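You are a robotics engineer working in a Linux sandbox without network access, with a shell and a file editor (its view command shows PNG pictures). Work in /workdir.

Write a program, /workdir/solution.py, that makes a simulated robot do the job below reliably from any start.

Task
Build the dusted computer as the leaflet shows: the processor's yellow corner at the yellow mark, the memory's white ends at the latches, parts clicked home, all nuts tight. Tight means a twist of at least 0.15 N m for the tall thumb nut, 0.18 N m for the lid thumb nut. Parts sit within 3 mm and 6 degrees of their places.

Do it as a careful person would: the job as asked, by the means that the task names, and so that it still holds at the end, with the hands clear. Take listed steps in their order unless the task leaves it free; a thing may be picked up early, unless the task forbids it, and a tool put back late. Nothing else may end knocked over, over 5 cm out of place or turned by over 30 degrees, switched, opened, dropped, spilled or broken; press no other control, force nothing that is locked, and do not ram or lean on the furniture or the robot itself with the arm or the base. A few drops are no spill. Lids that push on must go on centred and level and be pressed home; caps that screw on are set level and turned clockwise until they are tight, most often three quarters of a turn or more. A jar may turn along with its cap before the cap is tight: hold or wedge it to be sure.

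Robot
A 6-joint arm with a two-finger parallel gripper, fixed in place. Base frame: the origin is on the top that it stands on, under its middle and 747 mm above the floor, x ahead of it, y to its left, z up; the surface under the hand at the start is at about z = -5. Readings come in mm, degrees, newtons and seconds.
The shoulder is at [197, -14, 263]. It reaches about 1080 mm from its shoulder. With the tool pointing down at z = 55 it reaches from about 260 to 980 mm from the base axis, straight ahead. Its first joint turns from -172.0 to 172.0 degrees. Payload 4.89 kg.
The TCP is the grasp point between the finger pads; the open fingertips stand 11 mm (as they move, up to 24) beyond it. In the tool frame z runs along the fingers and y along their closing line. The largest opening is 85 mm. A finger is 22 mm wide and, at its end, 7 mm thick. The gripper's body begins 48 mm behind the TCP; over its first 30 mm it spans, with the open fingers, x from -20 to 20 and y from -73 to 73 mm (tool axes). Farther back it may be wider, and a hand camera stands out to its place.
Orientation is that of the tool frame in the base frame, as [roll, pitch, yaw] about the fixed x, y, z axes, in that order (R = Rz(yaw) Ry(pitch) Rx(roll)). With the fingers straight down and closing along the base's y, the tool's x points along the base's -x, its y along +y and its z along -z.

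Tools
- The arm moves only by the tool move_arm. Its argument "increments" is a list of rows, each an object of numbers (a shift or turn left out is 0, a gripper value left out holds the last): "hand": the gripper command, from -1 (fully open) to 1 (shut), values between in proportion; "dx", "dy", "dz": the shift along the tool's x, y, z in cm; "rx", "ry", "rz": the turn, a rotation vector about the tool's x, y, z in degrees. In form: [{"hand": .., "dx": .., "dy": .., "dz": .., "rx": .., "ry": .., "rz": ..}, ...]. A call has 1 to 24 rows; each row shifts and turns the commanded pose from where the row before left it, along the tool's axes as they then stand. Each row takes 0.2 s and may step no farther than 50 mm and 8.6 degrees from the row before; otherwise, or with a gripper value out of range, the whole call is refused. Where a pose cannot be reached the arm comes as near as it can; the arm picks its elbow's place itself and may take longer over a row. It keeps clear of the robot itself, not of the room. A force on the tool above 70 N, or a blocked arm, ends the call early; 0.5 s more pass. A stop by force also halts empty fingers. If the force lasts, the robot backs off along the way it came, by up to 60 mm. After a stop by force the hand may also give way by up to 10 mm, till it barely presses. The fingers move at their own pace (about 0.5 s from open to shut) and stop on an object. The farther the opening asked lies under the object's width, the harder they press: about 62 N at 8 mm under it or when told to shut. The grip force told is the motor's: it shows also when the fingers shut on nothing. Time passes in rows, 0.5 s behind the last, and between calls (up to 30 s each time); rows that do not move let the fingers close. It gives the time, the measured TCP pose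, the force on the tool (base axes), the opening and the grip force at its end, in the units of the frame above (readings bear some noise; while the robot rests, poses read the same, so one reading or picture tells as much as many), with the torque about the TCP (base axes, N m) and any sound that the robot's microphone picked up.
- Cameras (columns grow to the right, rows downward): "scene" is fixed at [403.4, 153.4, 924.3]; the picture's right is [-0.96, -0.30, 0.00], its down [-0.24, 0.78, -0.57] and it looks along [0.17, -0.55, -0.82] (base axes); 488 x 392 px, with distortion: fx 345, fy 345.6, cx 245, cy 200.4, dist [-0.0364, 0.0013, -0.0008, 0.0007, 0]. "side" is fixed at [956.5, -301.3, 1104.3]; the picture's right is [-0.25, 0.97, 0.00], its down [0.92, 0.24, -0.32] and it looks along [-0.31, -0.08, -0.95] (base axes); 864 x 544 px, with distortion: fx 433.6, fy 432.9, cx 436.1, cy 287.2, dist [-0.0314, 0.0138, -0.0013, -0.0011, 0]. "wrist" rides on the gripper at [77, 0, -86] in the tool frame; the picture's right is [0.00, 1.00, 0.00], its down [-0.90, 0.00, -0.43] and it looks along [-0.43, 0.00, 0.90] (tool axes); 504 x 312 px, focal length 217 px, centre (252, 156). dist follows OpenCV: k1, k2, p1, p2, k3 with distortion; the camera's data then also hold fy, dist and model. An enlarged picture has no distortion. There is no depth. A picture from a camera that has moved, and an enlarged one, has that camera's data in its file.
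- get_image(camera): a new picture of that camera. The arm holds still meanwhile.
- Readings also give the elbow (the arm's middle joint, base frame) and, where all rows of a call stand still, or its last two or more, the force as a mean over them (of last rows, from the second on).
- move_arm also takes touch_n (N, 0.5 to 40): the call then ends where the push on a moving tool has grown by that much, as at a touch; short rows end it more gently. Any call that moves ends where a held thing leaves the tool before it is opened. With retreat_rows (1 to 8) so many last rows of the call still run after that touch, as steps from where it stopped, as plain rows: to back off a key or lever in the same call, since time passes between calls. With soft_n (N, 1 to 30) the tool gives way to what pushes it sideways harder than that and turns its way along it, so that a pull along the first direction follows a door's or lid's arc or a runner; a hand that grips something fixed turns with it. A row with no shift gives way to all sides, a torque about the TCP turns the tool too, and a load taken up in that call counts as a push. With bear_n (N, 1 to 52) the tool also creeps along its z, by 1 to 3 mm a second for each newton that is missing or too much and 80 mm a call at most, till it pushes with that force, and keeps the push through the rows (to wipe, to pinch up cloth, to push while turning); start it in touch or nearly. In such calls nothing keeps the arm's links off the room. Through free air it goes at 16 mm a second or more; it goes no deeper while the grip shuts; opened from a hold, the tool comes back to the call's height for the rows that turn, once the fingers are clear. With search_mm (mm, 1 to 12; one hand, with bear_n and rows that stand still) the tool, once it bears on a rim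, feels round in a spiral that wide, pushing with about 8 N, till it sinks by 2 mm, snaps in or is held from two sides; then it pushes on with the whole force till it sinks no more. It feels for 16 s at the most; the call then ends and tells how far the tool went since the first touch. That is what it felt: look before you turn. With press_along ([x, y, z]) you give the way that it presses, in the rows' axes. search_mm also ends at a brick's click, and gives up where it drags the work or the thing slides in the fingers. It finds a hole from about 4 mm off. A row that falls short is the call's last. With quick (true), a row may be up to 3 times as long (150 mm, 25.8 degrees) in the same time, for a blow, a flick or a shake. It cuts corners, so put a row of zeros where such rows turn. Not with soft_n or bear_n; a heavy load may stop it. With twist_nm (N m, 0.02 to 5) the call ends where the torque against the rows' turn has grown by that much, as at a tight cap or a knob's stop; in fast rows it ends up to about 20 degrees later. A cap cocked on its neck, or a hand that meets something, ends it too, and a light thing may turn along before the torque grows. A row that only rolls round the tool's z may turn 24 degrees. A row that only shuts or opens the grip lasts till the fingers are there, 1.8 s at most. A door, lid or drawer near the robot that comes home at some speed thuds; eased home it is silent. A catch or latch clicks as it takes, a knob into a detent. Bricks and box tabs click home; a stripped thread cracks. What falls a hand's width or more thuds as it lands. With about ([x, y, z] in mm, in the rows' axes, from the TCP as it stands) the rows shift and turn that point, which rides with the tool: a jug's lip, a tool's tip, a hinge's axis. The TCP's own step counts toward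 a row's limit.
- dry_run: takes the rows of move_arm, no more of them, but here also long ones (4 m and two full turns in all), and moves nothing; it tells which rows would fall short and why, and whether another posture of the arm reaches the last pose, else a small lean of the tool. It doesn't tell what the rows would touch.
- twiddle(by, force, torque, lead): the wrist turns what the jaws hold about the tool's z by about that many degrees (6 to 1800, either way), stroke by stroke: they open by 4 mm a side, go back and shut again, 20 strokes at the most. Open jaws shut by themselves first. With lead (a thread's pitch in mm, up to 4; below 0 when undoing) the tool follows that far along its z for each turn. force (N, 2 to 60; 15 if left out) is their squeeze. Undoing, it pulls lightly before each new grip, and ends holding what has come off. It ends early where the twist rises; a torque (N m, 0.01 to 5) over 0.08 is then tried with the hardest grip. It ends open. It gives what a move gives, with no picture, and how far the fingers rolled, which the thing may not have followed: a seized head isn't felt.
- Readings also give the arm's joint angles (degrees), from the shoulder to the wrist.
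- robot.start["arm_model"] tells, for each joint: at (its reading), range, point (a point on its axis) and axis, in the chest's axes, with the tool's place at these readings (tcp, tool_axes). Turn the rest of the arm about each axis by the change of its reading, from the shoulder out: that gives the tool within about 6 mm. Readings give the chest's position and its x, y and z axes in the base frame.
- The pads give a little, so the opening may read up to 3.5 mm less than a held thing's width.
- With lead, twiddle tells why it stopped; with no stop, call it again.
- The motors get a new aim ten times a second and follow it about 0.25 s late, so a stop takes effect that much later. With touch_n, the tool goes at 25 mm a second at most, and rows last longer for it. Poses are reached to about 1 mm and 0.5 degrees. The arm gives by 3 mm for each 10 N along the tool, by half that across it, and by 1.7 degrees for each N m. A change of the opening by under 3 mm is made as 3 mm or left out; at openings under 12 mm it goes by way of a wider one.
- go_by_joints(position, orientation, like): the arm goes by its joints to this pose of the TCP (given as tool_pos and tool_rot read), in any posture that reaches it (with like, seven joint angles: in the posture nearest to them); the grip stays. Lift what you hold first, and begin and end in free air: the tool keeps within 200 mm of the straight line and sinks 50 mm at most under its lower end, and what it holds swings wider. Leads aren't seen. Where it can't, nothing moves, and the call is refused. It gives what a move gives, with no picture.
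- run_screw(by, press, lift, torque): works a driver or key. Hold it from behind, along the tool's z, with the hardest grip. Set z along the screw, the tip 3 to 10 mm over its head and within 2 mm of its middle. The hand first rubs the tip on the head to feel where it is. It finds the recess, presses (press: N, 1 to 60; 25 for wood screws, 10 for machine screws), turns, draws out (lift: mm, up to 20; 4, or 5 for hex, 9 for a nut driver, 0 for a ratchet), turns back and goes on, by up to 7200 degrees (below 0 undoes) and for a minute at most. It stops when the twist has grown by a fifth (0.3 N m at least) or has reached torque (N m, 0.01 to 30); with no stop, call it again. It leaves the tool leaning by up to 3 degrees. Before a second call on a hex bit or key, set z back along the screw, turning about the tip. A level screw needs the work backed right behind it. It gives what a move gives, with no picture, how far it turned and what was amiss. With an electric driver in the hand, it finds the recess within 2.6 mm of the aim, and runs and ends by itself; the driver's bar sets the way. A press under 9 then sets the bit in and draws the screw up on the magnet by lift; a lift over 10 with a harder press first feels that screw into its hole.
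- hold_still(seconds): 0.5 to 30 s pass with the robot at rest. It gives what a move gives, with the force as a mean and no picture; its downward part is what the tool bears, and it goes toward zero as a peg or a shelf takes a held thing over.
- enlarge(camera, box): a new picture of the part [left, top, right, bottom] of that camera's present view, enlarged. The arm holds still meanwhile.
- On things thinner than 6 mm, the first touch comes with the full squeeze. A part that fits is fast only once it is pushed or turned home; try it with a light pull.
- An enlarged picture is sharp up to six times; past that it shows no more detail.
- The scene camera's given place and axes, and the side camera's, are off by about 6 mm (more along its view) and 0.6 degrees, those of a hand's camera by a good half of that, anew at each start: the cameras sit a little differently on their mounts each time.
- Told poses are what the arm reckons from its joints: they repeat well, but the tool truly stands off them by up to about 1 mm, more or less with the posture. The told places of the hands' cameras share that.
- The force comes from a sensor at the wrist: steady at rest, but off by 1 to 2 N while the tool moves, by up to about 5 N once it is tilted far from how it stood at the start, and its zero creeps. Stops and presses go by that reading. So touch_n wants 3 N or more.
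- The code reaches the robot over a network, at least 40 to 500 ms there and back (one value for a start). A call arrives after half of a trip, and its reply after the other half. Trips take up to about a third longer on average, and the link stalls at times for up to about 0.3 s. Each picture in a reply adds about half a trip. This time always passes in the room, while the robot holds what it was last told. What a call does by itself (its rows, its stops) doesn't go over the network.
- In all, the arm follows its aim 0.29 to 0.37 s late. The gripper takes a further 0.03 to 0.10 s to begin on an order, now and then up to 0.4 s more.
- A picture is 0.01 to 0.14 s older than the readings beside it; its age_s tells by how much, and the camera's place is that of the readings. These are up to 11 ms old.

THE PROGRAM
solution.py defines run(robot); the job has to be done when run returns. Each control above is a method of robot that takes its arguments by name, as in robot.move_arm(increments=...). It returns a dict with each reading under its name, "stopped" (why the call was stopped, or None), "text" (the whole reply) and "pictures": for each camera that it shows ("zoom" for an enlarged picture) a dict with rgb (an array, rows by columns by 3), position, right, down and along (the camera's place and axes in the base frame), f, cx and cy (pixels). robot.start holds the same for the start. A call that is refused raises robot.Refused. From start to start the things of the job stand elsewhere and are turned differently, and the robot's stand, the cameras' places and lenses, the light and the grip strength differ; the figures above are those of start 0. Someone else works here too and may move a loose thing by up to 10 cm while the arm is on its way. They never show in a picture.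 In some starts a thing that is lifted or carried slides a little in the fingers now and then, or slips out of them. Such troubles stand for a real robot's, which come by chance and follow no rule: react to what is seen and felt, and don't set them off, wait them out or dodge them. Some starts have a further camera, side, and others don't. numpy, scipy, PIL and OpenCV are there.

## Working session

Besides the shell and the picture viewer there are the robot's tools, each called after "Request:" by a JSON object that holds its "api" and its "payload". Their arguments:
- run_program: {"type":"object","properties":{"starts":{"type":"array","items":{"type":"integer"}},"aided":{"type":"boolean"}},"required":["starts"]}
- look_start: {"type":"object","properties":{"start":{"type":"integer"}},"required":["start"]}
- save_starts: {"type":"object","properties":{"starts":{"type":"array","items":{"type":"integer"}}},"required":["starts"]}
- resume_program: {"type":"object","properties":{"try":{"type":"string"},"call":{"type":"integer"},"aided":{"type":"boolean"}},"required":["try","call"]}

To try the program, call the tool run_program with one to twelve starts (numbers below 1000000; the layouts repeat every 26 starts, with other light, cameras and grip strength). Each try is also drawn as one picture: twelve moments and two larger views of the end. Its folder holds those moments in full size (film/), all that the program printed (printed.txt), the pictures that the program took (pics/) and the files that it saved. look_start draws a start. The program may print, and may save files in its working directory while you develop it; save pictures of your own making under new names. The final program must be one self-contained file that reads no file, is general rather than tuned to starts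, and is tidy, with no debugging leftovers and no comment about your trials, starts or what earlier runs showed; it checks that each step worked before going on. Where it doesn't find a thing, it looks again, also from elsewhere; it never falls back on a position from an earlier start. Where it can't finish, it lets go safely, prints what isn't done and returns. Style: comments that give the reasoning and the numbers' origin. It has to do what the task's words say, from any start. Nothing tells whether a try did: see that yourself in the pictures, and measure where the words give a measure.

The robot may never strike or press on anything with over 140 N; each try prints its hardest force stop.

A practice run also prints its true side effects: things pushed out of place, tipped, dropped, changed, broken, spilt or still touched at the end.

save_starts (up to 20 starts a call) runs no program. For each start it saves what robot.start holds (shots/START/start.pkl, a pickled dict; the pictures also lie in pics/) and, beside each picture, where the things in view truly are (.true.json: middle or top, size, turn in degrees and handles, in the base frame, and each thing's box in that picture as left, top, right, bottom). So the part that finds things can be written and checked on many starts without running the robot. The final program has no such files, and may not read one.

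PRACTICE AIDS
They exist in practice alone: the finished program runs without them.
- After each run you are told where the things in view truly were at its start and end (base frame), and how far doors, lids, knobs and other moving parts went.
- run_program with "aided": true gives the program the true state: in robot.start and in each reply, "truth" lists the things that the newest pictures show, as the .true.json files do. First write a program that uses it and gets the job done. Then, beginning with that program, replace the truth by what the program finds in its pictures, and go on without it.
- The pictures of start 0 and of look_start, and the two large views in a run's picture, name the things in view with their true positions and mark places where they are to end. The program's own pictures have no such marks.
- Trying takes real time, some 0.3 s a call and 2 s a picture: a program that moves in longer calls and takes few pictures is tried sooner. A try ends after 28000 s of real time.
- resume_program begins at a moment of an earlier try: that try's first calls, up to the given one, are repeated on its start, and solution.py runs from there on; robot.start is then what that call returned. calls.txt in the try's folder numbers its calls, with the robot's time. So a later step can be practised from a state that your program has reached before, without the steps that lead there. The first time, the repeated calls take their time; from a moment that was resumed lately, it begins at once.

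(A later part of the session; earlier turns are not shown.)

```bash
cd /workdir && cat src/50_things.py src/55_kit.py
```

```text
# ------------------------------------------------------------------ things
# Sizes are those of the kit, measured in close-up pictures. Each part's own
# frame has z up as it is built in, with the origin under its middle.

def frame_shape():
    s = Shape(3)
    s.box(0, 0, 259.6, 199.6, 0, 7, top_only=True)
    s.box(-25, 0, 170, 170, 14, 16, top_only=True)  # main board
    for i, j in CORNERS:
        s.rod(120 * i, 90 * j, 6, 8, 90)  # post
        if i == j:
            s.rod(120 * i, 90 * j, 3, 90, 103)  # stud for the lid
        corner = np.array([-40 + 22 * i, 18 + 22 * j, 24])  # guide of the processor's socket
        s.line(corner, corner - 10 * i * X)
        s.line(corner, corner - 10 * j * Y)
    s.box(-40, 18, 44, 44, 16, 20.9)  # processor's socket
    s.rect(-40, 18, 33.9, 33.9, 20.9)
    s.rect(-40, 18, 13.8, 13.8, 20.9)
    for y in (-26, 62):
        s.rod(-40, y, 2, 26, 42.6)  # stud for the heat sink
    for x in (18, 44):
        s.box(x, 12, 8.2, 139.8, 16, 24.4)  # memory slot
        s.box(x, -60.3, 7.9, 4.7, 16, 29)  # its latch
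    s.box(-60, -70, 31.8, 8.3, 16, 24.5)  # card slot
    s.box(22, -75, 55.8, 13.8, 16, 27)  # power socket
    s.box(94, 0, 14.1, 107, 8, 32)  # drive bay
    for y, width, top in ((-31, 17.8, 31.7), (-6, 16, 41.8), (18, 16, 41.8), (50, 31.8, 27.7)):
        s.box(-101.4, y, 19, width, 16, top, top_only=True)  # port
    for k in range(7):
        s.rod(-82, 12 * k - 20, 2.8, 16, 23.7, top_only=True)  # capacitor
    s.spot("green", *lattice((-8, 4), (-55, -20, 20, 50, 80), (16,)), *lattice((-70, -55), (-55, -30, 60, 80), (16,)),
           *lattice((-104, -85, -30), (-79, -55), (16,)), *lattice((31, 56), (-40, 70), (16,)))
    s.spot("dark", *lattice((67, 124), (-70, -25, 25, 70), (8,)), *lattice((-95, -30, 30, 95), (-95, 95), (8,)),
           *lattice((-125,), (-70, -50, 75), (8,)))
    s.spot("not dark", *lattice((-136, 136), (-70, 0, 70), (4,)), *lattice((-95, 0, 95), (-106, 106), (4,)))
    s.spot("grey", (-101, -31, 32), (-101, -6, 42), (-101, 18, 42), (-101, 44, 28), (-101, 58, 28))
    return s


def holder_shape():
    s = Shape(3)
    s.box(0, 0, 249.4, 149.4, 0, 16)
    for slot in ((-104, 0, 8.5, 134.7), (-64, 0, 8.5, 134.7), (-20, 0, 8.4, 101.5), (30, 0, 6.5, 71.5),
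                 (90, -35, 10.6, 53)):
        s.rect(*slot, 16)
    s.solid(90, 40, 27, 27, 16, 25)  # the processor's pedestal
    s.spot("pale", *lattice((5, 55, 115), (-66, 66), (16,)), (60, 0, 16), (115, 0, 16), (-25, -68, 16), (-25, 68, 16))
    s.spot("red", *lattice((-104, -64), (-40, 5, 55), (34,)))
    s.spot("blue", (30, -20, 50), (30, 10, 50))
    return s


def leaflet_shape():
    """The lowest quarter of the sloping sheet, which is what a view from above the work shows."""
    s = Shape(4)
    foot, top = np.array([0, -96.5, 5.7]), np.array([0, -59.1, 70.7])
    s.line(foot - 209.5 * X, foot + 209.5 * X)
    for x in (-209.5, 209.5):
        s.line(foot + x * X, top + x * X)
    margin = [foot + k * (top - foot) + x * X for x in np.linspace(-204, 204, 7) for k in (0.06, 0.3)]
    s.spot("grey", *margin)
    s.spot("not mat", *margin)
    s.spot("mat", *lattice((-190, -95, 0, 95, 190), (-108,), (0,)), *lattice((-222, 222), (-104, -96, -88), (0,)))
    return s


def leaflet_bulk():
    """The sloping leaflet as a stair of boxes, and the wall that it stands before."""
    s = Shape(1)
    for k in range(1, 9):
        front = -100 + 150 * (k - 1) / 8
        s.solid(0, (front + 100) / 2, 430, 100 - front, 0, 272 * k / 8)
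    s.solid(0, 400, 3000, 300, 0, 1500)
    return s


def stand_shape():
    """The robot's own plate, mast and first joint, in the base frame."""
    s = Shape(1)
    s.solid(20, -48, 275, 350, -20, 102)
    s.solid(-80, -175, 80, 80, 0, 1200, True)
    s.solid(60, 0, 160, 160, 0, 340, True)
    return s


def processor_shape():
    s = Shape(1)
    s.box(0, 0, 37.5, 37.5, 0, 1.6)
    s.box(0, 0, 32.8, 32.8, 1.6, 4.2)
    s.line((-15.8, -4.5, 4.4), (-4.5, -15.8, 4.4))
    s.spot("gold", (-13, -13, 4.7), (-13.5, -10, 4.7), (-10, -13.5, 4.7))
    s.spot("pale", (0, 0, 4.7), (12, 12, 4.7), (12, -12, 4.7), (-12, 12, 4.7))
    s.spot("green", *lattice((-17.8, 17.8), (-10, 10), (1.9,)), *lattice((-10, 10), (-17.8, 17.8), (1.9,)))
    return s


def sink_shape():
    s = Shape(1.2)
    s.box(0, 0, 51.8, 52, 0, 24.1)
    s.box(0, 0, 17.9, 103.4, 0, 2.9)
    for y in (-44, 44):
        s.ring(0, y, 2.77, 2.9)
    for i, j in CORNERS:
        s.rod(20 * i, 20 * j, 1.55, 24.1, 28.8)
    s.spot("striped", *lattice((-20, 0, 20), (-20, 0, 20), (24.1,)))
    s.spot("pale", *lattice((-6, 6), (-49, -43, -37, 37, 43, 49), (3,)))
    s.spot("not striped", *lattice((-25, 25), (-45, 45), (0,)), *lattice((-42, 42), (-15, 15), (12,)))
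    return s


def fan_shape():
    s = Shape(1.2)
    s.box(0, 0, 49.9, 49.9, 0, 13.8)
    s.ring(0, 0, 22.5, 13.8)
    s.ring(0, 0, 8.5, 13.8)
    for i, j in CORNERS:
        s.ring(20 * i, 20 * j, 2, 13.8)
    s.spot("pale", (0, 0, 14), *lattice((-4.5, 4.5), (-4.5, 4.5), (14,)))
    s.spot("not pale", *lattice((-12, 12), (-6, 6), (14,)), *lattice((-6, 6), (-12, 12), (14,)))
    s.spot("dark", *lattice((-22, 22), (-15, 15, -22, 22), (14,)), *lattice((-15, 15), (-22, 22), (14,)))
    s.spot("not dark", *lattice((-31, 31), (-10, 0, 10), (7,)), *lattice((-10, 0, 10), (-31, 31), (7,)))
    return s


def tall_nut_shape():
    s = Shape(1)
    s.rod(0, 0, 12.45, 26, 36.9)
    s.rod(0, 0, 7, 0, 26)
    s.ring(0, 0, 2.2, 0)
    s.ring(0, 0, 2.2, 36.9)
    for x, y in ((1, 0), (0.7, 0.72), (0.7, -0.72), (-1, 0)):
        s.spot("gold", *lattice((3,), (-4.5, 0, 4.5), (2, 10, 20)), *lattice((3,), (-10, 0, 10), (28, 35)))
    s.spot("not gold", *lattice((0,), (-11, 11), (2, 9, 16)), *lattice((0,), (-5, 5), (-6, 45)),
           *lattice((0,), (-17, 17), (31,)))
    return s


def lid_nut_shape():
    s = Shape(1)
    s.rod(0, 0, 14, 4.2, 15)
    s.solid(0, 0, 16, 16, 0, 4.2, True)
    s.ring(0, 0, 3.2, 15)
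    s.spot("blue", *lattice((-7, 7), (-7, 7), (15,)), (10, 0, 15), (-10, 0, 15), (0, 10, 15), (0, -10, 15))
    s.spot("not blue", *lattice((-16, 16), (-16, 16), (6,)), (22, 0, 6), (-22, 0, 6), (0, 22, 6), (0, -22, 6))
    return s


def memory_shape():
    s = Shape(4)
    s.box(0, 0, 7.1, 133, 10, 34)
    s.box(0, 0, 1.6, 133, 0, 10)
    s.loop([(-3.55, -52.3, 10), (-3.55, -52.3, 34), (3.55, -52.3, 34), (3.55, -52.3, 10)])  # where the white end begins
    s.spot("red", *lattice((0,), (-46, -20, 10, 40, 56, 62), (34,)), *lattice((-3.5, 3.5), (-40, 10, 60), (25,)))
    s.spot("pale", (0, -57, 34), (0, -62, 34), (3.5, -59, 25), (-3.5, -59, 25))
    return s


def card_shape():
    s = Shape(2.5)
    s.box(0, 0, 69.5, 4.9, 8, 49.7)
    s.box(-26, 0, 17.8, 11.7, 26, 42.2)  # port
    s.solid(0, 0, 25, 1.6, 0, 8)
    s.spot("blue", *lattice((-28, 0, 28), (0,), (49.7,)), *lattice((0, 26), (-2.5, 2.5), (20, 34)))
    s.spot("grey", *lattice((-30, -22), (-5.9, 5.9), (34,)), *lattice((-26,), (-4.3, 4.3), (42.2,)))
    return s


def power_shape():
    s = Shape(1)
    s.box(0, 0, 51.1, 8.4, 0, 12)
    s.box(0, 0, 48, 10, 12, 35.9)
    s.spot("orange", *lattice((-19, 0, 19), (-5, 5), (17, 31)), (-15, 0, 36), (15, 0, 36))
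    s.spot("pale", *lattice((-20, 0, 20), (-4.2, 4.2), (6,)))
    s.spot("not orange", (0, 0, 45), (0, 0, -9), (32, 0, 24), (-32, 0, 24))
    return s


def drive_shape():
    s = Shape(3)
    s.box(0, 0, 7, 99.8, 0, 69.9)
    for x in (-3.5, 3.5):
        s.loop([(x, -35, 27.6), (x, 35, 27.6), (x, 35, 63.7), (x, -35, 63.7)])  # label
    s.spot("grey", *lattice((0,), (-40, 0, 40), (70,)), *lattice((-3.5, 3.5), (-43, 43), (20, 60)))
    s.spot("pale", *lattice((-3.5, 3.5), (-31, 31), (44, 60)))
    return s


def lid_shape():
    s = Shape(2.5)
    s.box(0, 0, 259.5, 199.5, 0, 4)
    s.rect(0, 0, 211.8, 156, 4)  # window
    s.box(0, 0, 78, 15, 4.5, 26.5)  # handle
    for k in (-1, 1):
        s.ring(120 * k, 90 * k, 3.8, 4)
    s.spot("dark", *lattice((0, -28, 28), (0,), (26.5,)), *lattice((-118, 118), (-60, 0, 60), (4,)),
           *lattice((-100, -50, 0, 50, 100), (-89, 89), (4,)))
    s.spot("not dark", *lattice((-80, 0, 80), (-55, 55), (4,)))
    return s


def fingertip(opening):
    """How far the fingertips stand beyond the TCP: they swing on links 57 mm long."""
    return np.sqrt(57.15 ** 2 - (opening / 2 - 4.9) ** 2) - 32.4


def finger_links(opening):
    """One finger's links as (from, to) in the tool's y and z, with their half width in x."""
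    knuckle = np.array([opening / 2 + 7.5, fingertip(opening) - 43])
    joint = knuckle + (17.5, -7)
    return ((knuckle, np.array([13, -77]), 19.5), (knuckle, joint, 14),
            (joint, np.array([60, -65 - opening / 4]), 13))


def hand_shape(opening):
    """The fingers as the hand's camera sees them, in the tool frame."""
    s = Shape(1)
    tip = fingertip(opening)
    for side in (-1, 1):
        s.solid(0, side * (opening / 2 + 3.6), 22, 7.2, tip - 37.5, tip)
        s.solid(0, side * (opening / 2 + 10.5), 15, 7.5, tip - 40, tip - 5.5)
        for a, b, half_width in finger_links(opening):
            for y, z in np.linspace(a, b, 2 + int(norm(b - a) / 15)):
                s.solid(0, side * y, 2 * half_width, 17, z - 9, z + 9)
    return s


@lru_cache(maxsize=None)
def hand_balls(opening):
    """The hand as balls (x, y, z, radius) in the tool frame."""
    tip = fingertip(opening)
    finger = [lattice((-7.5, 0, 7.5), (opening / 2 + 3.5,), tip - np.arange(3.5, 38, 7.5), (3.5,)),
              lattice((-3.5, 3.5), (opening / 2 + 10.5,), tip - np.arange(10, 38, 8), (3.5,))]
    for a, b, half_width in finger_links(opening):
        for y, z in np.linspace(a, b, 2 + int(norm(b - a) / 12)):
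            finger.append(lattice((7 - half_width, half_width - 7), (y,), (z,), (7,)))
    finger = np.vstack(finger)
    body = [lattice((0,), (-26, 0, 26), (-80, -95), (17,)), lattice((0,), (-12, 12), (-63,), (16,)),
            lattice((0,), (0,), (-122, -145), (42,)), lattice((-42,), (-9, 9), (-95, -108), (18,)),
            [(81, 0, -97, 22), (55, 0, -112, 10)]]  # palm, motor, its side box, camera on its bracket
    return np.vstack([finger, finger * (1, -1, 1, 1), *body])


# ------------------------------------------------------------------- grips

OPEN = 85  # the jaws' widest opening
HALF_PAD = 11  # half the width of a finger
MOST_LEAN = 72  # of the tool; beyond it the wrist comes too near the table


class Grip:
    """A way to hold a part. T is the tool's pose in the part's frame.

    The jaws come with spare mm of room. If they come askew, they turn the part straight as they shut.
    """

    def __init__(self, fingertips, width, spare=12, cost=0, askew=0):
        self.T = fingertips @ shift(z=-fingertip(width))
        self.coming = turn(Z, askew) @ self.T
        self.width, self.opening, self.cost = width, min(width + spare + abs(askew), OPEN), cost + 5 * abs(askew)


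def top_grips(width, point, headings, leans=(0,), depth=0, floor=1.8, **more):
    """Grips on an upright part: the fingertips reach depth beyond a point, but stay above floor.

    A heading is the camera's side, and a lean tips the fingers that way.
    """
    grips = []
    for heading, lean in itertools.product(headings, leans):
        tips = turn(Z, heading) @ shift(*point) @ turn(X, 180) @ turn(Y, lean) @ shift(z=depth)
        tips[2, 3] = max(tips[2, 3], floor + HALF_PAD * abs(tips[2, 0]))
        grips.append(Grip(tips, width, **more))
    return grips


ACROSS_X, ACROSS_Y, ALL_ROUND = (90, 270), (0, 180), range(0, 360, 20)
# Beyond 926 mm from its first joint, and close to it, the arm only gets there with the tool leaning.
FORWARD = (0, *range(10, 71, 5))
LEANS = (*FORWARD, *range(-10, -51, -5))


class Pinch:
    """Two opposite faces of a part. They are those across the y of a box with a pose T and a size."""

    def __init__(self, T, size):
        self.T, self.size = T, np.array(size, float)

    def grips(self, shape, grounds, askews):
        """Grips that keep the fingers above some grounds.

        A ground is a row that, times a point of the part, gives the point's height above that ground.
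        """
        grounds, width = np.array(grounds) @ self.T, self.size[1]
        face = self.size * lattice(np.arange(-0.475, 0.5, 0.05), (0,), np.arange(-0.475, 0.5, 0.05))
        whole = self.size[0] * self.size[2]
        for tool in (turn(Y, angle) for angle in range(0, 360, 5)):
            side, way = tool[:3, 0], tool[:3, 2]
            if max(angle_between(way, -ground[:3]) for ground in grounds) > MOST_LEAN:
                continue
            tips = self.size * lattice(np.linspace(-0.5, 0.5, 7), (0,), np.linspace(-0.5, 0.5, 7))
            for *up, offset in grounds:
                lowest = tips @ up + offset - HALF_PAD * abs(side @ up) - (width / 2 + 7) * abs(up[1])
                tips += np.outer(np.maximum(-lowest, 0), (up[0], 0, up[2])) / (1 - up[1] ** 2)
            offsets = face - tips[:, None]
            area = whole * ((abs(offsets @ side) < HALF_PAD) & (abs(offsets @ way + 15) < 15)).mean(1)
            # A grip is the better the more the pads cover, up to 150 square mm, and the nearer it is to the middle.
            costs = 30 * np.maximum(1 - area / min(150, 0.7 * whole), 0) + norm(tips - 4 * way) / 4
            costs[area < 6] = np.inf
            while costs.min() < 40 and (costs < np.inf).sum() > len(costs) / 8:
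                tip, cost = tips[costs.argmin()], costs.min()
                costs[norm(tips - tip) < max(8, self.size[::2].max() / 4)] = np.inf
                for flip in (0, 180):
                    grips = [Grip(self.T @ shift(*tip) @ tool @ turn(Z, flip), width, 11, cost, askew)
                             for askew in askews]
                    balls = hand_balls(width)
                    if (shape.distance(apply(grips[0].T, balls[:, :3])) > balls[:, 3] - 0.6).all():
                        yield from grips


def box_pinches(middle, size, axes):
    orders = [np.roll([0, 1, 2], 1 - "xyz".index(axis)) for axis in axes]
    return [Pinch(pose(np.eye(3)[:, order], middle), np.array(size)[order]) for order in orders]


def round_pinches(width, foot, top):
    return [Pinch(flat(0, 0, (foot + top) / 2, heading), (0.4 * width, width, top - foot))
            for heading in range(0, 180, 30)]


# --------------------------------------------------------------------- kit

# How far a thing may be from where it is thought to be: along and about its x, y and z.
ON_THE_MAT = (4, 4, 1.5, 0.03, 0.03, 5)  # or beside it, 2 mm lower
ON_THE_PEDESTAL = (3, 3, 0.3, 0.03, 0.03, 4)
LEANING_IN_X, LEANING_IN_Y = (0.4, 1.5, 0.1, 0.02, 3, 0.5), (1.5, 0.4, 0.1, 3, 0.02, 0.5)  # in the holder's slots
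ANY_TURN = 1  # the period of a round thing
UPRIGHT = np.eye(4)


class Thing:
    """Something on the table; T is its pose, None while that is not known.

    period is the turn about its z after which it is the same. It can rest upright or with one of its
    own directions ups upward; rests are the poses that it then has on a level plane.
    """

    def __init__(self, name, shape, period=360, ups=(), usual=0, bulk=None):
        self.name, self.shape, self.period, self.bulk = name, shape, period, bulk or shape
        self.rests = [UPRIGHT]
        for up in ups:
            tipped = turn(X, 180) if up[2] == -1 else turn(unit(np.cross(up, Z)), angle_between(up, Z))
            middle = apply(tipped, self.corners().mean(0))
            self.rests.append(shift(*-middle[:2], -apply(tipped, shape.points)[:, 2].min()) @ tipped)
        self.usual = self.rests[usual]
        self.T = None
        self.on = None  # the thing that carries it

    def corners(self, margin=0.0):
        """The corners of a box round it, in its own frame."""
        return lattice(*zip(self.shape.points.min(0) - margin, self.shape.points.max(0) + margin))

    def rank(self, T):
        """The number of the rest that is nearest to a pose."""
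        return int(np.argmax([rest[2, :3] @ T[2, :3] for rest in self.rests]))

    @property
    def rest(self):
        return self.rests[self.rank(self.T)]

    @property
    def lies_level(self):
        return angle_between(self.rest[2, :3], self.T[2, :3]) < 5

    @property
    def lie(self):
        """Its pose without the slight tilt that a fit, or the play in a slot, gives it."""
        return level(self.T @ inv(self.rest)) @ self.rest if self.lies_level else self.T

    @property
    def middle(self):
        return apply(self.T, self.corners().mean(0))


class Seat:
    """Where a part goes: T is its pose in a base. It begins to go in at depth above that, and
    meets resistance at catch above it at the most."""

    def __init__(self, base, T, depth, catch=0.0):
        self.base, self.T, self.depth, self.catch = base, T, depth, catch

    def turned(self, angle):
        return Seat(self.base, self.T @ turn(Z, angle), self.depth, self.catch)

    @property
    def pose(self):
        return self.T if self.base is None else self.base.T @ self.T


class Part(Thing):
    """A thing to build in, which it is by one of its grips.

    If it lies so that none of these can be had, it is taken by one of its pinches and put down in a better
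    place or rest. berth is its seat in the holder, and play how exactly it sits there. pitch is a nut's.
    """

    def __init__(self, name, shape, seat, grips, pinches, berth=None, play=None, snaps=False, pitch=0, **more):
        super().__init__(name, shape, **more)
        self.seat, self.grips, self.pinches = seat, grips, pinches
        self.berth, self.play, self.snaps, self.pitch = berth, play, snaps, pitch
        self.built = self.clicked = False

    def fetching_grips(self, T, rest, depth):
        """Grips for taking it from a pose and putting it down in a rest, depth deep in a slot."""
        heights = apply(T, self.shape.points)[:, 2]
        floor = min(1.8, 0.15 * np.ptp(heights))
        grounds = [T[2] - (0, 0, 0, heights.min() + floor), rest[2] - (0, 0, 0, depth + floor)]
        askews = (0, -7, 7, -14, 14, -21, 21) if T[2, 2] > 0.99 and self.period != ANY_TURN else (0,)
        return [grip for pinch in self.pinches for grip in pinch.grips(self.shape, grounds, askews)]


def kit(frame, holder):
    """The parts in the order of the leaflet. Their rests are listed from the handiest to the least handy."""
    def in_frame(x, y, z, depth, catch=0.0):
        return Seat(frame, shift(x, y, z), depth, catch)

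    def in_holder(x, heading=0):
        return Seat(holder, flat(x, 0, 3, heading), 13)

    sides = (X, -X, Y, -Y, -Z)
    # The gaps between the socket's guides are no wider than a finger, but a leaning finger's corner fits in.
    processor = Part("processor", processor_shape(), in_frame(-40, 18, 21, 3),
                     top_grips(37.5, (5.3, 0, 0), ACROSS_X + ACROSS_Y, (13,), floor=-0.8, spare=10),
                     box_pinches((0, 0, 0.9), (37.5, 37.5, 1.8), "xy"),
                     Seat(holder, shift(90, 40, 25), 0), ON_THE_PEDESTAL, ups=sides)
    sink = Part("heat sink", sink_shape(), in_frame(-40, 18, 25.6, 17),
                top_grips(51.8, (0, 0, 17), ACROSS_X, FORWARD, depth=6),
                box_pinches((0, 0, 14), (51.8, 52, 20), "xy"), period=180, ups=(X, -X, -Z))
    tall_nuts = [Part("tall nut", tall_nut_shape(), in_frame(-40, y, 28.5, 14.1, 4.5),
                      top_grips(24.9, (0, 0, 27.5), ALL_ROUND), round_pinches(24.9, 26, 37) + round_pinches(14, 0, 14),
                      pitch=0.7, period=ANY_TURN, ups=((0.978, 0, 0.208), -Z), usual=1)  # on the rims of head and foot
                 for y in (-26, 62)]
    fan = Part("fan", fan_shape(), Seat(sink, shift(z=24.1), 5, 5),
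               top_grips(49.9, (0, 0, 7), ACROSS_X + ACROSS_Y, FORWARD, depth=4),
               box_pinches((0, 0, 7), (49.9, 49.9, 13.8), "xy"), snaps=True, period=90, ups=sides)
    sticks = [Part("memory stick", memory_shape(), in_frame(x, 12, 18, 11, 7.5),
                   top_grips(7.1, (0, 0, 20), ACROSS_X, spare=7),
                   box_pinches((0, 0, 22), (7.1, 133, 24), "x") + box_pinches((0, 0, 17), (4, 120, 34), "z"),
                   in_holder(berth), LEANING_IN_X, snaps=True, ups=(Y, -Y, X, -X, -Z))
              for x, berth in ((18, -104), (44, -64))]
    card = Part("network card", card_shape(), in_frame(-60, -70, 18, 6.5, 7.5), top_grips(4.9, (0, 0, 32), ACROSS_Y),
                box_pinches((0, 0, 29), (69.5, 4.9, 42), "xy") + box_pinches((0, 0, 25), (25, 3, 49.7), "z"),
                in_holder(30, -90), LEANING_IN_Y, snaps=True, ups=sides)
    power = Part("power module", power_shape(), in_frame(22, -75, 18, 9, 9.5),
                 top_grips(48, (0, 0, 21), ACROSS_X, spare=8),
                 box_pinches((0, 0, 24), (48, 10, 24), "xy") + box_pinches((0, 0, 18), (48, 8.4, 35.9), "z"),
                 snaps=True, period=180, ups=(Y, -Y, X, -X, -Z), usual=1)
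    drive = Part("drive", drive_shape(), in_frame(94, 0, 12, 20, 2), top_grips(7, (0, 0, 50), ACROSS_X),
                 box_pinches((0, 0, 35), (7, 99.8, 69.9), "xz"),
                 in_holder(-20), LEANING_IN_X, snaps=True, period=180, ups=(Y, -Y, X, -X, -Z))
    handle = dict(point=(0, 0, 18), leans=LEANS, floor=6.5)
    lid = Part("lid", lid_shape(), in_frame(0, 0, 90, 14),
               [grip for askew in (0, -6, 6)
                for grip in top_grips(16, headings=ACROSS_Y, depth=8, spare=16, cost=15 * abs(askew), askew=askew, **handle)]
               + top_grips(79, headings=ACROSS_X, cost=60, **handle),
               box_pinches((0, 0, 17), (79, 16, 21), "xy"), period=180)
    lid_nuts = [Part("lid nut", lid_nut_shape(), in_frame(120 * side, 90 * side, 94, 10, 3.3),
                     top_grips(28, (0, 0, 4.5), ALL_ROUND), round_pinches(28, 4.2, 15),
                     pitch=1.0, period=ANY_TURN, ups=(X, -Z)) for side in (1, -1)]
    return [processor, sink, *tall_nuts, fan, *sticks, card, power, drive, lid, *lid_nuts]
```

```bash
cd /workdir && cat src/60_arm.py src/70_bench.py
```

```text
# --------------------------------------------------------------------- arm

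class Trouble(Exception):
    """A step did not work."""


class Slip(Trouble):
    """The held thing has left the jaws."""


MOST_ROWS, ROW_MM, ROW_DEGREES = 24, 45, 8  # within move_arm's limits
GIVE = np.array([0.15, 0.15, 0.28])  # mm by which the arm yields to each newton, sideways and upward


def straight(start, goal, pace):
    """Poses along a straight line, pace mm apart."""
    distance, angle = apart(start, goal)
    count = int(np.ceil(max(distance / pace, angle / min(ROW_DEGREES, pace / 2)) - 1e-6))
    return [blend(start, goal, (k + 1) / count) for k in range(count)]


class Arm:
    """The robot's controls in terms of poses, and its latest readings."""

    def __init__(self, robot):
        self.robot = robot
        self.kinematics = Kinematics(robot.start)
        self.held_width = 0.0
        self.rest()
        self.aim = self.tool  # where the arm is told to be, as far as that is known
        picture = robot.get_image(camera="wrist")["pictures"]["wrist"]
        self.size, self.focal = np.array(picture["rgb"].shape[1::-1]), picture["f"]
        self.told_lens = inv(self.tool) @ camera_pose(picture)
        self.mount = Mount()

    def _note(self, reply):
        self.reply = reply
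        self.tool = pose(Rotation.from_euler("xyz", reply["tool_rot"], degrees=True).as_matrix(), reply["tool_pos"])
        self.opening, self.force = reply["grip_width"], np.array(reply["ft_force"])
        self.stopped, self.twist = reply["stopped"], reply["ft_torque"][2]
        self.snapped = any(line.startswith("heard") and ("snap" in line or "click" in line)
                           for line in reply["text"].splitlines())

    def call(self, control, **arguments):
        try:
            self._note(getattr(self.robot, control)(**arguments))
        except self.robot.Refused as refusal:
            raise Trouble(f"a move was refused ({refusal})") from None
        DEV.call(self, control, arguments)
        if self.opening < self.held_width - 3:  # a nut is 2 mm narrower across its flats
            self.held_width, self.aim = 0.0, self.tool
            raise Slip("it slipped out of the fingers")

    def rest(self):
        self.call("hold_still", seconds=0.5)

    @property
    def lens(self):
        """The hand camera's true pose in the tool frame."""
        return self.told_lens @ self.mount.error

    def follow(self, poses, **options):
        """Run through poses, one row each; False if the move was stopped."""
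        for first in range(0, len(poses), MOST_ROWS):
            leg = [self.aim, *poses[first:first + MOST_ROWS]]
            steps = [to_twist(inv(a) @ b) * (0.1, 0.1, 0.1, 1, 1, 1) for a, b in itertools.pairwise(leg)]
            rows = [dict(zip(("dx", "dy", "dz", "rx", "ry", "rz"), step.tolist())) for step in steps]
            self.call("move_arm", increments=rows, **options)
            # A small miss is mostly chance; making up for all of it would only add to the next one.
            self.aim = blend(leg[-1], self.tool, 0.35 if apart(leg[-1], self.tool)[0] < 1.5 else 1)
            if self.stopped:
                self.aim = self.tool
                return False
        return True

    def line(self, goal, pace=20, **options):
        """Go straight to a pose by pace mm a row."""
        return self.follow(straight(self.aim, goal, pace), **options)

    def rise(self, height, pace=20, **options):
        return self.line(shift(z=height) @ self.aim, pace, **options)

    def settle(self, goal, distance=0.35, angle=0.3):
        """Come down on a pose afresh till the miss is small: the arm ignores steps under a millimetre."""
        for _ in range(8):
            miss = goal[:3, 3] - self.tool[:3, 3]
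            askew = apart(self.tool, goal)[1] > angle
            if norm(miss * (1, 1, 0.5)) < distance and not askew:
                return
            self.follow([shift(z=2) @ goal @ turn(Z, 1.2 * askew), goal, goal])

    def bear(self, force, **options):
        """Push straight down with a force for a while, yielding to the side load that the arm's bending makes."""
        step = self.tool[:3, :3].T @ (GIVE * self.force * (0.1, 0.1, 0))
        rows = [dict(zip(("dx", "dy", "dz"), step.tolist()))] * (not options) + [{"dz": 0.0}] * 4
        self.call("move_arm", increments=rows, bear_n=force, press_along=(-self.tool[2, :3]).tolist(), **options)
        self.aim = self.tool

    def ease(self):
        """Take the push off, or the bent arm would spring on when the jaws open."""
        for _ in range(4):
            if norm(self.force) > 4.5:
                self.line(shift(*GIVE * self.force) @ self.aim, 3)
                self.aim = self.tool

    def roll(self, step, count, **options):
        """Turn the tool about its own axis, clockwise as seen from above."""
        self.call("move_arm", increments=[{"rz": float(step)}] * count, **options)
        self.aim = self.tool

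    def jaws(self, opening):
        self.held_width = 0.0
        if abs(opening - self.opening) > 1:
            self.call("move_arm", increments=[{"hand": float(np.clip(1 - 2 * opening / OPEN, -1, 1))}])

    def grip(self, width):
        """Shut the jaws on something of a width; False if they find something else."""
        self.jaws(0)
        if -3.5 < self.opening - width < 1.5:
            self.held_width = self.opening
        return self.held_width > 0

    def picture(self, zoom=1, corner=(0, 0), tiles=(1, 1)):
        """A view from the hand's camera, put together from enlarged tiles that begin at a corner."""
        whole = picture = self.robot.get_image(camera="wrist")["pictures"]["wrist"]
        if zoom > 1:
            width, height = self.size
            rgb = np.zeros((tiles[1] * height, tiles[0] * width, 3), np.uint8)
            for i, j in np.ndindex(*tiles):
                box = np.r_[corner, corner] + np.array([i, j, i + 1, j + 1]) * np.r_[self.size, self.size] // zoom
                tile = self.robot.enlarge(camera="wrist", box=box.tolist())["pictures"]["zoom"]
                # Each tile has its own exposure; the whole picture tells how to even that out.
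                gain = whole["rgb"][box[1]:box[3], box[0]:box[2]].mean() / max(tile["rgb"].mean(), 1)
                rgb[j * height:, i * width:][:height, :width] = np.clip(gain * tile["rgb"] + 0.5, 0, 255)
                if i == j == 0:
                    picture = dict(tile, rgb=rgb)
        # The arm still creeps when a move reports, so the picture tells its pose better.
        self.tool = camera_pose(picture) @ inv(self.told_lens)
        return View(picture, self.mount, [(hand_shape(self.opening), self.tool)])

    def close_up(self, points, most_tiles=4):
        """The most enlarged view that shows the points in so many tiles."""
        local = apply(inv(self.tool @ self.lens), points)
        pixels = np.clip(self.size / 2 + self.focal * local[:, :2] / np.maximum(local[:, 2:], 1), 0, self.size)
        for zoom in (6, 4, 3, 2, 1):
            tile = self.size // zoom
            tiles = np.clip(np.ceil(np.ptp(pixels, axis=0) / tile), 1, zoom).astype(int)
            if tiles.prod() <= most_tiles:
                corner = np.clip((pixels.min(0) + pixels.max(0) - tiles * tile) / 2, 0, self.size - tiles * tile)
                return self.picture(zoom, corner.astype(int), tiles)

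    def panorama(self):
        return self.picture(3, tiles=(3, 3))


# ------------------------------------------------------------------- bench

TRAVEL_MARGIN = 20  # mm that the arm keeps from everything on its way
NO_WAY = (np.inf, None, None)
SPARE_SLOT = shift(90, -35, 3)  # in the holder


def first(entry):
    return entry[0]


def leaning_cost(tool):
    return angle_between(tool[:3, 2], -Z) ** 2 / 60


class Bench:
    """Where things are, and how the arm gets about among them."""

    def __init__(self, arm):
        self.arm = arm
        self.frame = Thing("frame", frame_shape())
        self.holder = Thing("holder", holder_shape())
        self.parts = kit(self.frame, self.holder)
        self.leaflet = Thing("leaflet", leaflet_shape(), bulk=leaflet_bulk())
        self.stand = Thing("stand", stand_shape())
        self.stand.T = np.eye(4)
        self.height = -5.0  # of the mat, as the task tells it, till it has been measured
        self.mat = None  # its outline
        self.held, self.in_hand = None, None

    def obstacles(self, *without):
        things = (self.frame, self.holder, self.leaflet, self.stand, *self.parts)
        return [(t.bulk, t.T) for t in things if t.T is not None and t is not self.held and t not in without]

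    def move(self, thing, T):
        """Note a new pose for a thing, and for all that it carries."""
        for part in self.parts:
            if part.on is thing:
                self.move(part, T @ inv(thing.T) @ part.T)
        thing.T = T

    def clearance(self, tool, opening, obstacles, load=None):
        """The least gap between the robot, with a load's points (tool frame), and the table or the obstacles."""
        solution = self.arm.kinematics.solve(tool)
        if solution is None or solution[1] < 3:
            return -np.inf
        balls = hand_balls(round(opening))
        if load is not None:
            balls = np.vstack([balls, np.c_[load, np.zeros(len(load))]])
        # The links are known less well than the hand, so they count as 10 mm thicker.
        links = [np.c_[np.linspace(a, b, 2 + int(norm(b - a) / 40)), np.full(2 + int(norm(b - a) / 40), radius + 10)]
                 for a, b, radius in solution[2][1:]]
        balls = np.vstack([np.c_[apply(tool, balls[:, :3]), balls[:, 3]], *links])
        gaps = balls[:, 2] - self.height
        for shape, T in obstacles:
            local = apply(inv(T), balls[:, :3])
            if (norm(local) - balls[:, 3]).min() < shape.extent + 2 * TRAVEL_MARGIN:
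                gaps = np.minimum(gaps, shape.distance(local))
        return (gaps - balls[:, 3]).min()

    def is_free(self, tool, margin=TRAVEL_MARGIN):
        load = apply(self.in_hand, self.held.shape.points[::3]) if self.held else None
        return self.clearance(tool, self.arm.opening, self.obstacles(), load) > margin

    def free_above(self, tool):
        for rise in range(0, 200, 10):
            if self.is_free(shift(z=rise) @ tool, TRAVEL_MARGIN + 5):
                return shift(z=rise) @ tool
        return tool

    def route(self, start, goal):
        """Rows from one free pose to another: straight in the joints, with the shoulder raised as need be."""
        kinematics = self.arm.kinematics
        ends = [kinematics.solve(T) for T in (start, goal)]
        if None in ends:
            return None
        begin, end = ends[0][0], ends[1][0]
        raising = np.array([0, -1, 0, 0, -1, 0, 0])  # the wrist keeps the tool's lean
        for up, down in sorted(itertools.product((0, 8, 16, 26, 40), repeat=2), key=sum):
            rows = []
            for a, b in itertools.pairwise((begin, begin + up * raising, end + down * raising, end)):
                for count in itertools.count(int(abs(b - a).max() / ROW_DEGREES + 0.999)):
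                    leg = [kinematics.tool_at(joints) for joints in np.linspace(a, b, count + 1)]
                    if all(np.less(apart(*pair), (ROW_MM, ROW_DEGREES)).all() for pair in itertools.pairwise(leg)):
                        break
                rows += leg[1:]
            if all(self.is_free(T) for T in rows):
                return rows
        return None

    def travel(self, goal):
        """Up into free air, across, and down to a pose."""
        start, end = self.free_above(self.arm.aim), self.free_above(goal)
        rows = self.route(start, end)
        if rows is None:
            raise Trouble("there is no free way for the arm")
        if not (self.arm.follow(straight(self.arm.aim, start, 25) + rows)
                and self.arm.follow(straight(end, goal, 10), touch_n=6)):
            raise Trouble(f"the arm was stopped on its way ({self.arm.stopped})")

    def effort(self, tool, start=None):
        """The largest turn of a joint on the way to a pose."""
        here, there = map(self.arm.kinematics.solve, (self.arm.tool if start is None else start, tool))
        return abs(here[0] - there[0]).max() if here and there else np.inf

    def awkwardness(self, part, tool, opening):
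        """What speaks against having the hand at a part with a tool pose: infinite if it cannot get there."""
        obstacles, worst = self.obstacles(part), 0
        for rise in (0, 20, 60):
            gap = self.clearance(shift(z=rise) @ tool, opening, obstacles)
            if gap < -1:
                return np.inf
            joints, spare, _ = self.arm.kinematics.solve(shift(z=rise) @ tool)
            worst = max(worst, 2 * max(0, 8 - gap) + max(0, 20 - spare) + max(0, abs(joints[6]) - 150) / 2)
        return worst + leaning_cost(tool)

    def picks(self, part, choice, T, rest=UPRIGHT):
        """A few different grips for taking a part from a pose to a rest, as (cost, grip), best first."""
        picks = []
        for grip in sorted(choice, key=lambda grip: grip.cost + leaning_cost(T @ grip.T) + leaning_cost(rest @ grip.T)):
            if len(picks) < 16 and all(apart(grip.coming, other.coming)[1] > 4 for _, other in picks):
                cost = grip.cost + self.awkwardness(part, T @ grip.coming, grip.opening)
                if cost < np.inf:
                    picks.append((cost, grip))
        return sorted(picks, key=lambda pick: pick[0] + leaning_cost(rest @ pick[1].T))[:6]

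    def ways(self, part, T, picks, seats):
        """All (cost, grip, seat) for taking a part from a pose to one of some seats."""
        ways = [(cost + self.awkwardness(part, seat.pose @ grip.T, grip.opening)
                 + self.effort(seat.pose @ grip.T, T @ grip.coming) / 20, grip, seat)
                for (cost, grip), seat in itertools.product(picks, seats)]
        return [way for way in ways if way[0] < np.inf]

    def direct_way(self, part, T):
        """The best way to build a part in from a pose, or NO_WAY."""
        if T[2, 2] < 0.8:
            return NO_WAY
        seats = [part.seat.turned(angle) for angle in range(0, 360, max(part.period, 30))]
        return min(self.ways(part, T, self.picks(part, part.grips, T), seats), key=first, default=NO_WAY)

    def room(self, part, points):
        """How far each point is from other things and from the mat's rim."""
        return np.min([[cv2.pointPolygonTest(self.mat, point[:2].tolist(), True) for point in points],
                       *(shape.distance(apply(inv(T), points)) for shape, T in self.obstacles(part))], axis=0)

    def free_spots(self, part, near):
        """Places on the mat in easy reach, roomy ones near a point first."""
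        spots = lattice(*[np.arange(-600, 600, 20)] * 2, (0,)) + (*self.frame.T[:2, 3], self.height)
        spots = spots[abs(norm(spots[:, :2] - self.arm.kinematics.root[:2]) - 620) < 280]
        room, chosen = self.room(part, spots), []
        for k in np.argsort(norm(spots - near) / 15 - np.minimum(room, 75)):
            if room[k] > 25 and len(chosen) < 12 and all(norm(spots[k] - spot) > 50 for spot in chosen):
                chosen.append(spots[k])
        return chosen

    def stands(self, part, rest):
        """The seats in the holder for a part that would not stand in a rest by itself, else none."""
        if part.berth is not None and rest is UPRIGHT:
            return [part.berth, part.berth.turned(180)]
        size = np.ptp(apply(rest, part.shape.points), axis=0)
        if size[:2].min() < 5:
            return [Seat(self.holder, SPARE_SLOT @ turn(Z, 90 * size.argmin() + angle) @ rest, 13) for angle in (0, 180)]
        return []

    def ways_down(self, part, T, picks, rest):
        """Ways to put a part down in a rest, roughly the best first."""
        if self.stands(part, rest):
            yield from sorted(self.ways(part, T, picks, self.stands(part, rest)), key=first)
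        elif picks:
            spots = self.free_spots(part, T[:3, 3])
            for some in (spots[:2], spots[2:6], spots[6:]):
                poses = [flat(*spot, heading) @ rest for spot in some for heading in range(0, 360, 30)]
                seats = [Seat(None, P, 0) for P in poses if self.room(part, apply(P, part.shape.points[::9])).min() > 8]
                yield from sorted(self.ways(part, T, picks, seats), key=first)

    def way_round(self, part, T, may_shift=True):
        """The best way to put a part down in a handier rest, or else a handier place, or NO_WAY."""
        for rest in part.rests[:part.rank(T) + may_shift]:
            depth = max((seat.depth for seat in self.stands(part, rest)), default=0)
            picks, tried = self.picks(part, part.fetching_grips(T, rest, depth), T, rest), set()
            for cost, grip, seat in self.ways_down(part, T, picks, rest):
                if seat not in tried and len(tried) < 40:
                    tried.add(seat)
                    if (self.direct_way(part, seat.pose) is not NO_WAY
                            or self.way_round(part, seat.pose, False) is not NO_WAY):
                        return cost, grip, seat
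        return NO_WAY
```

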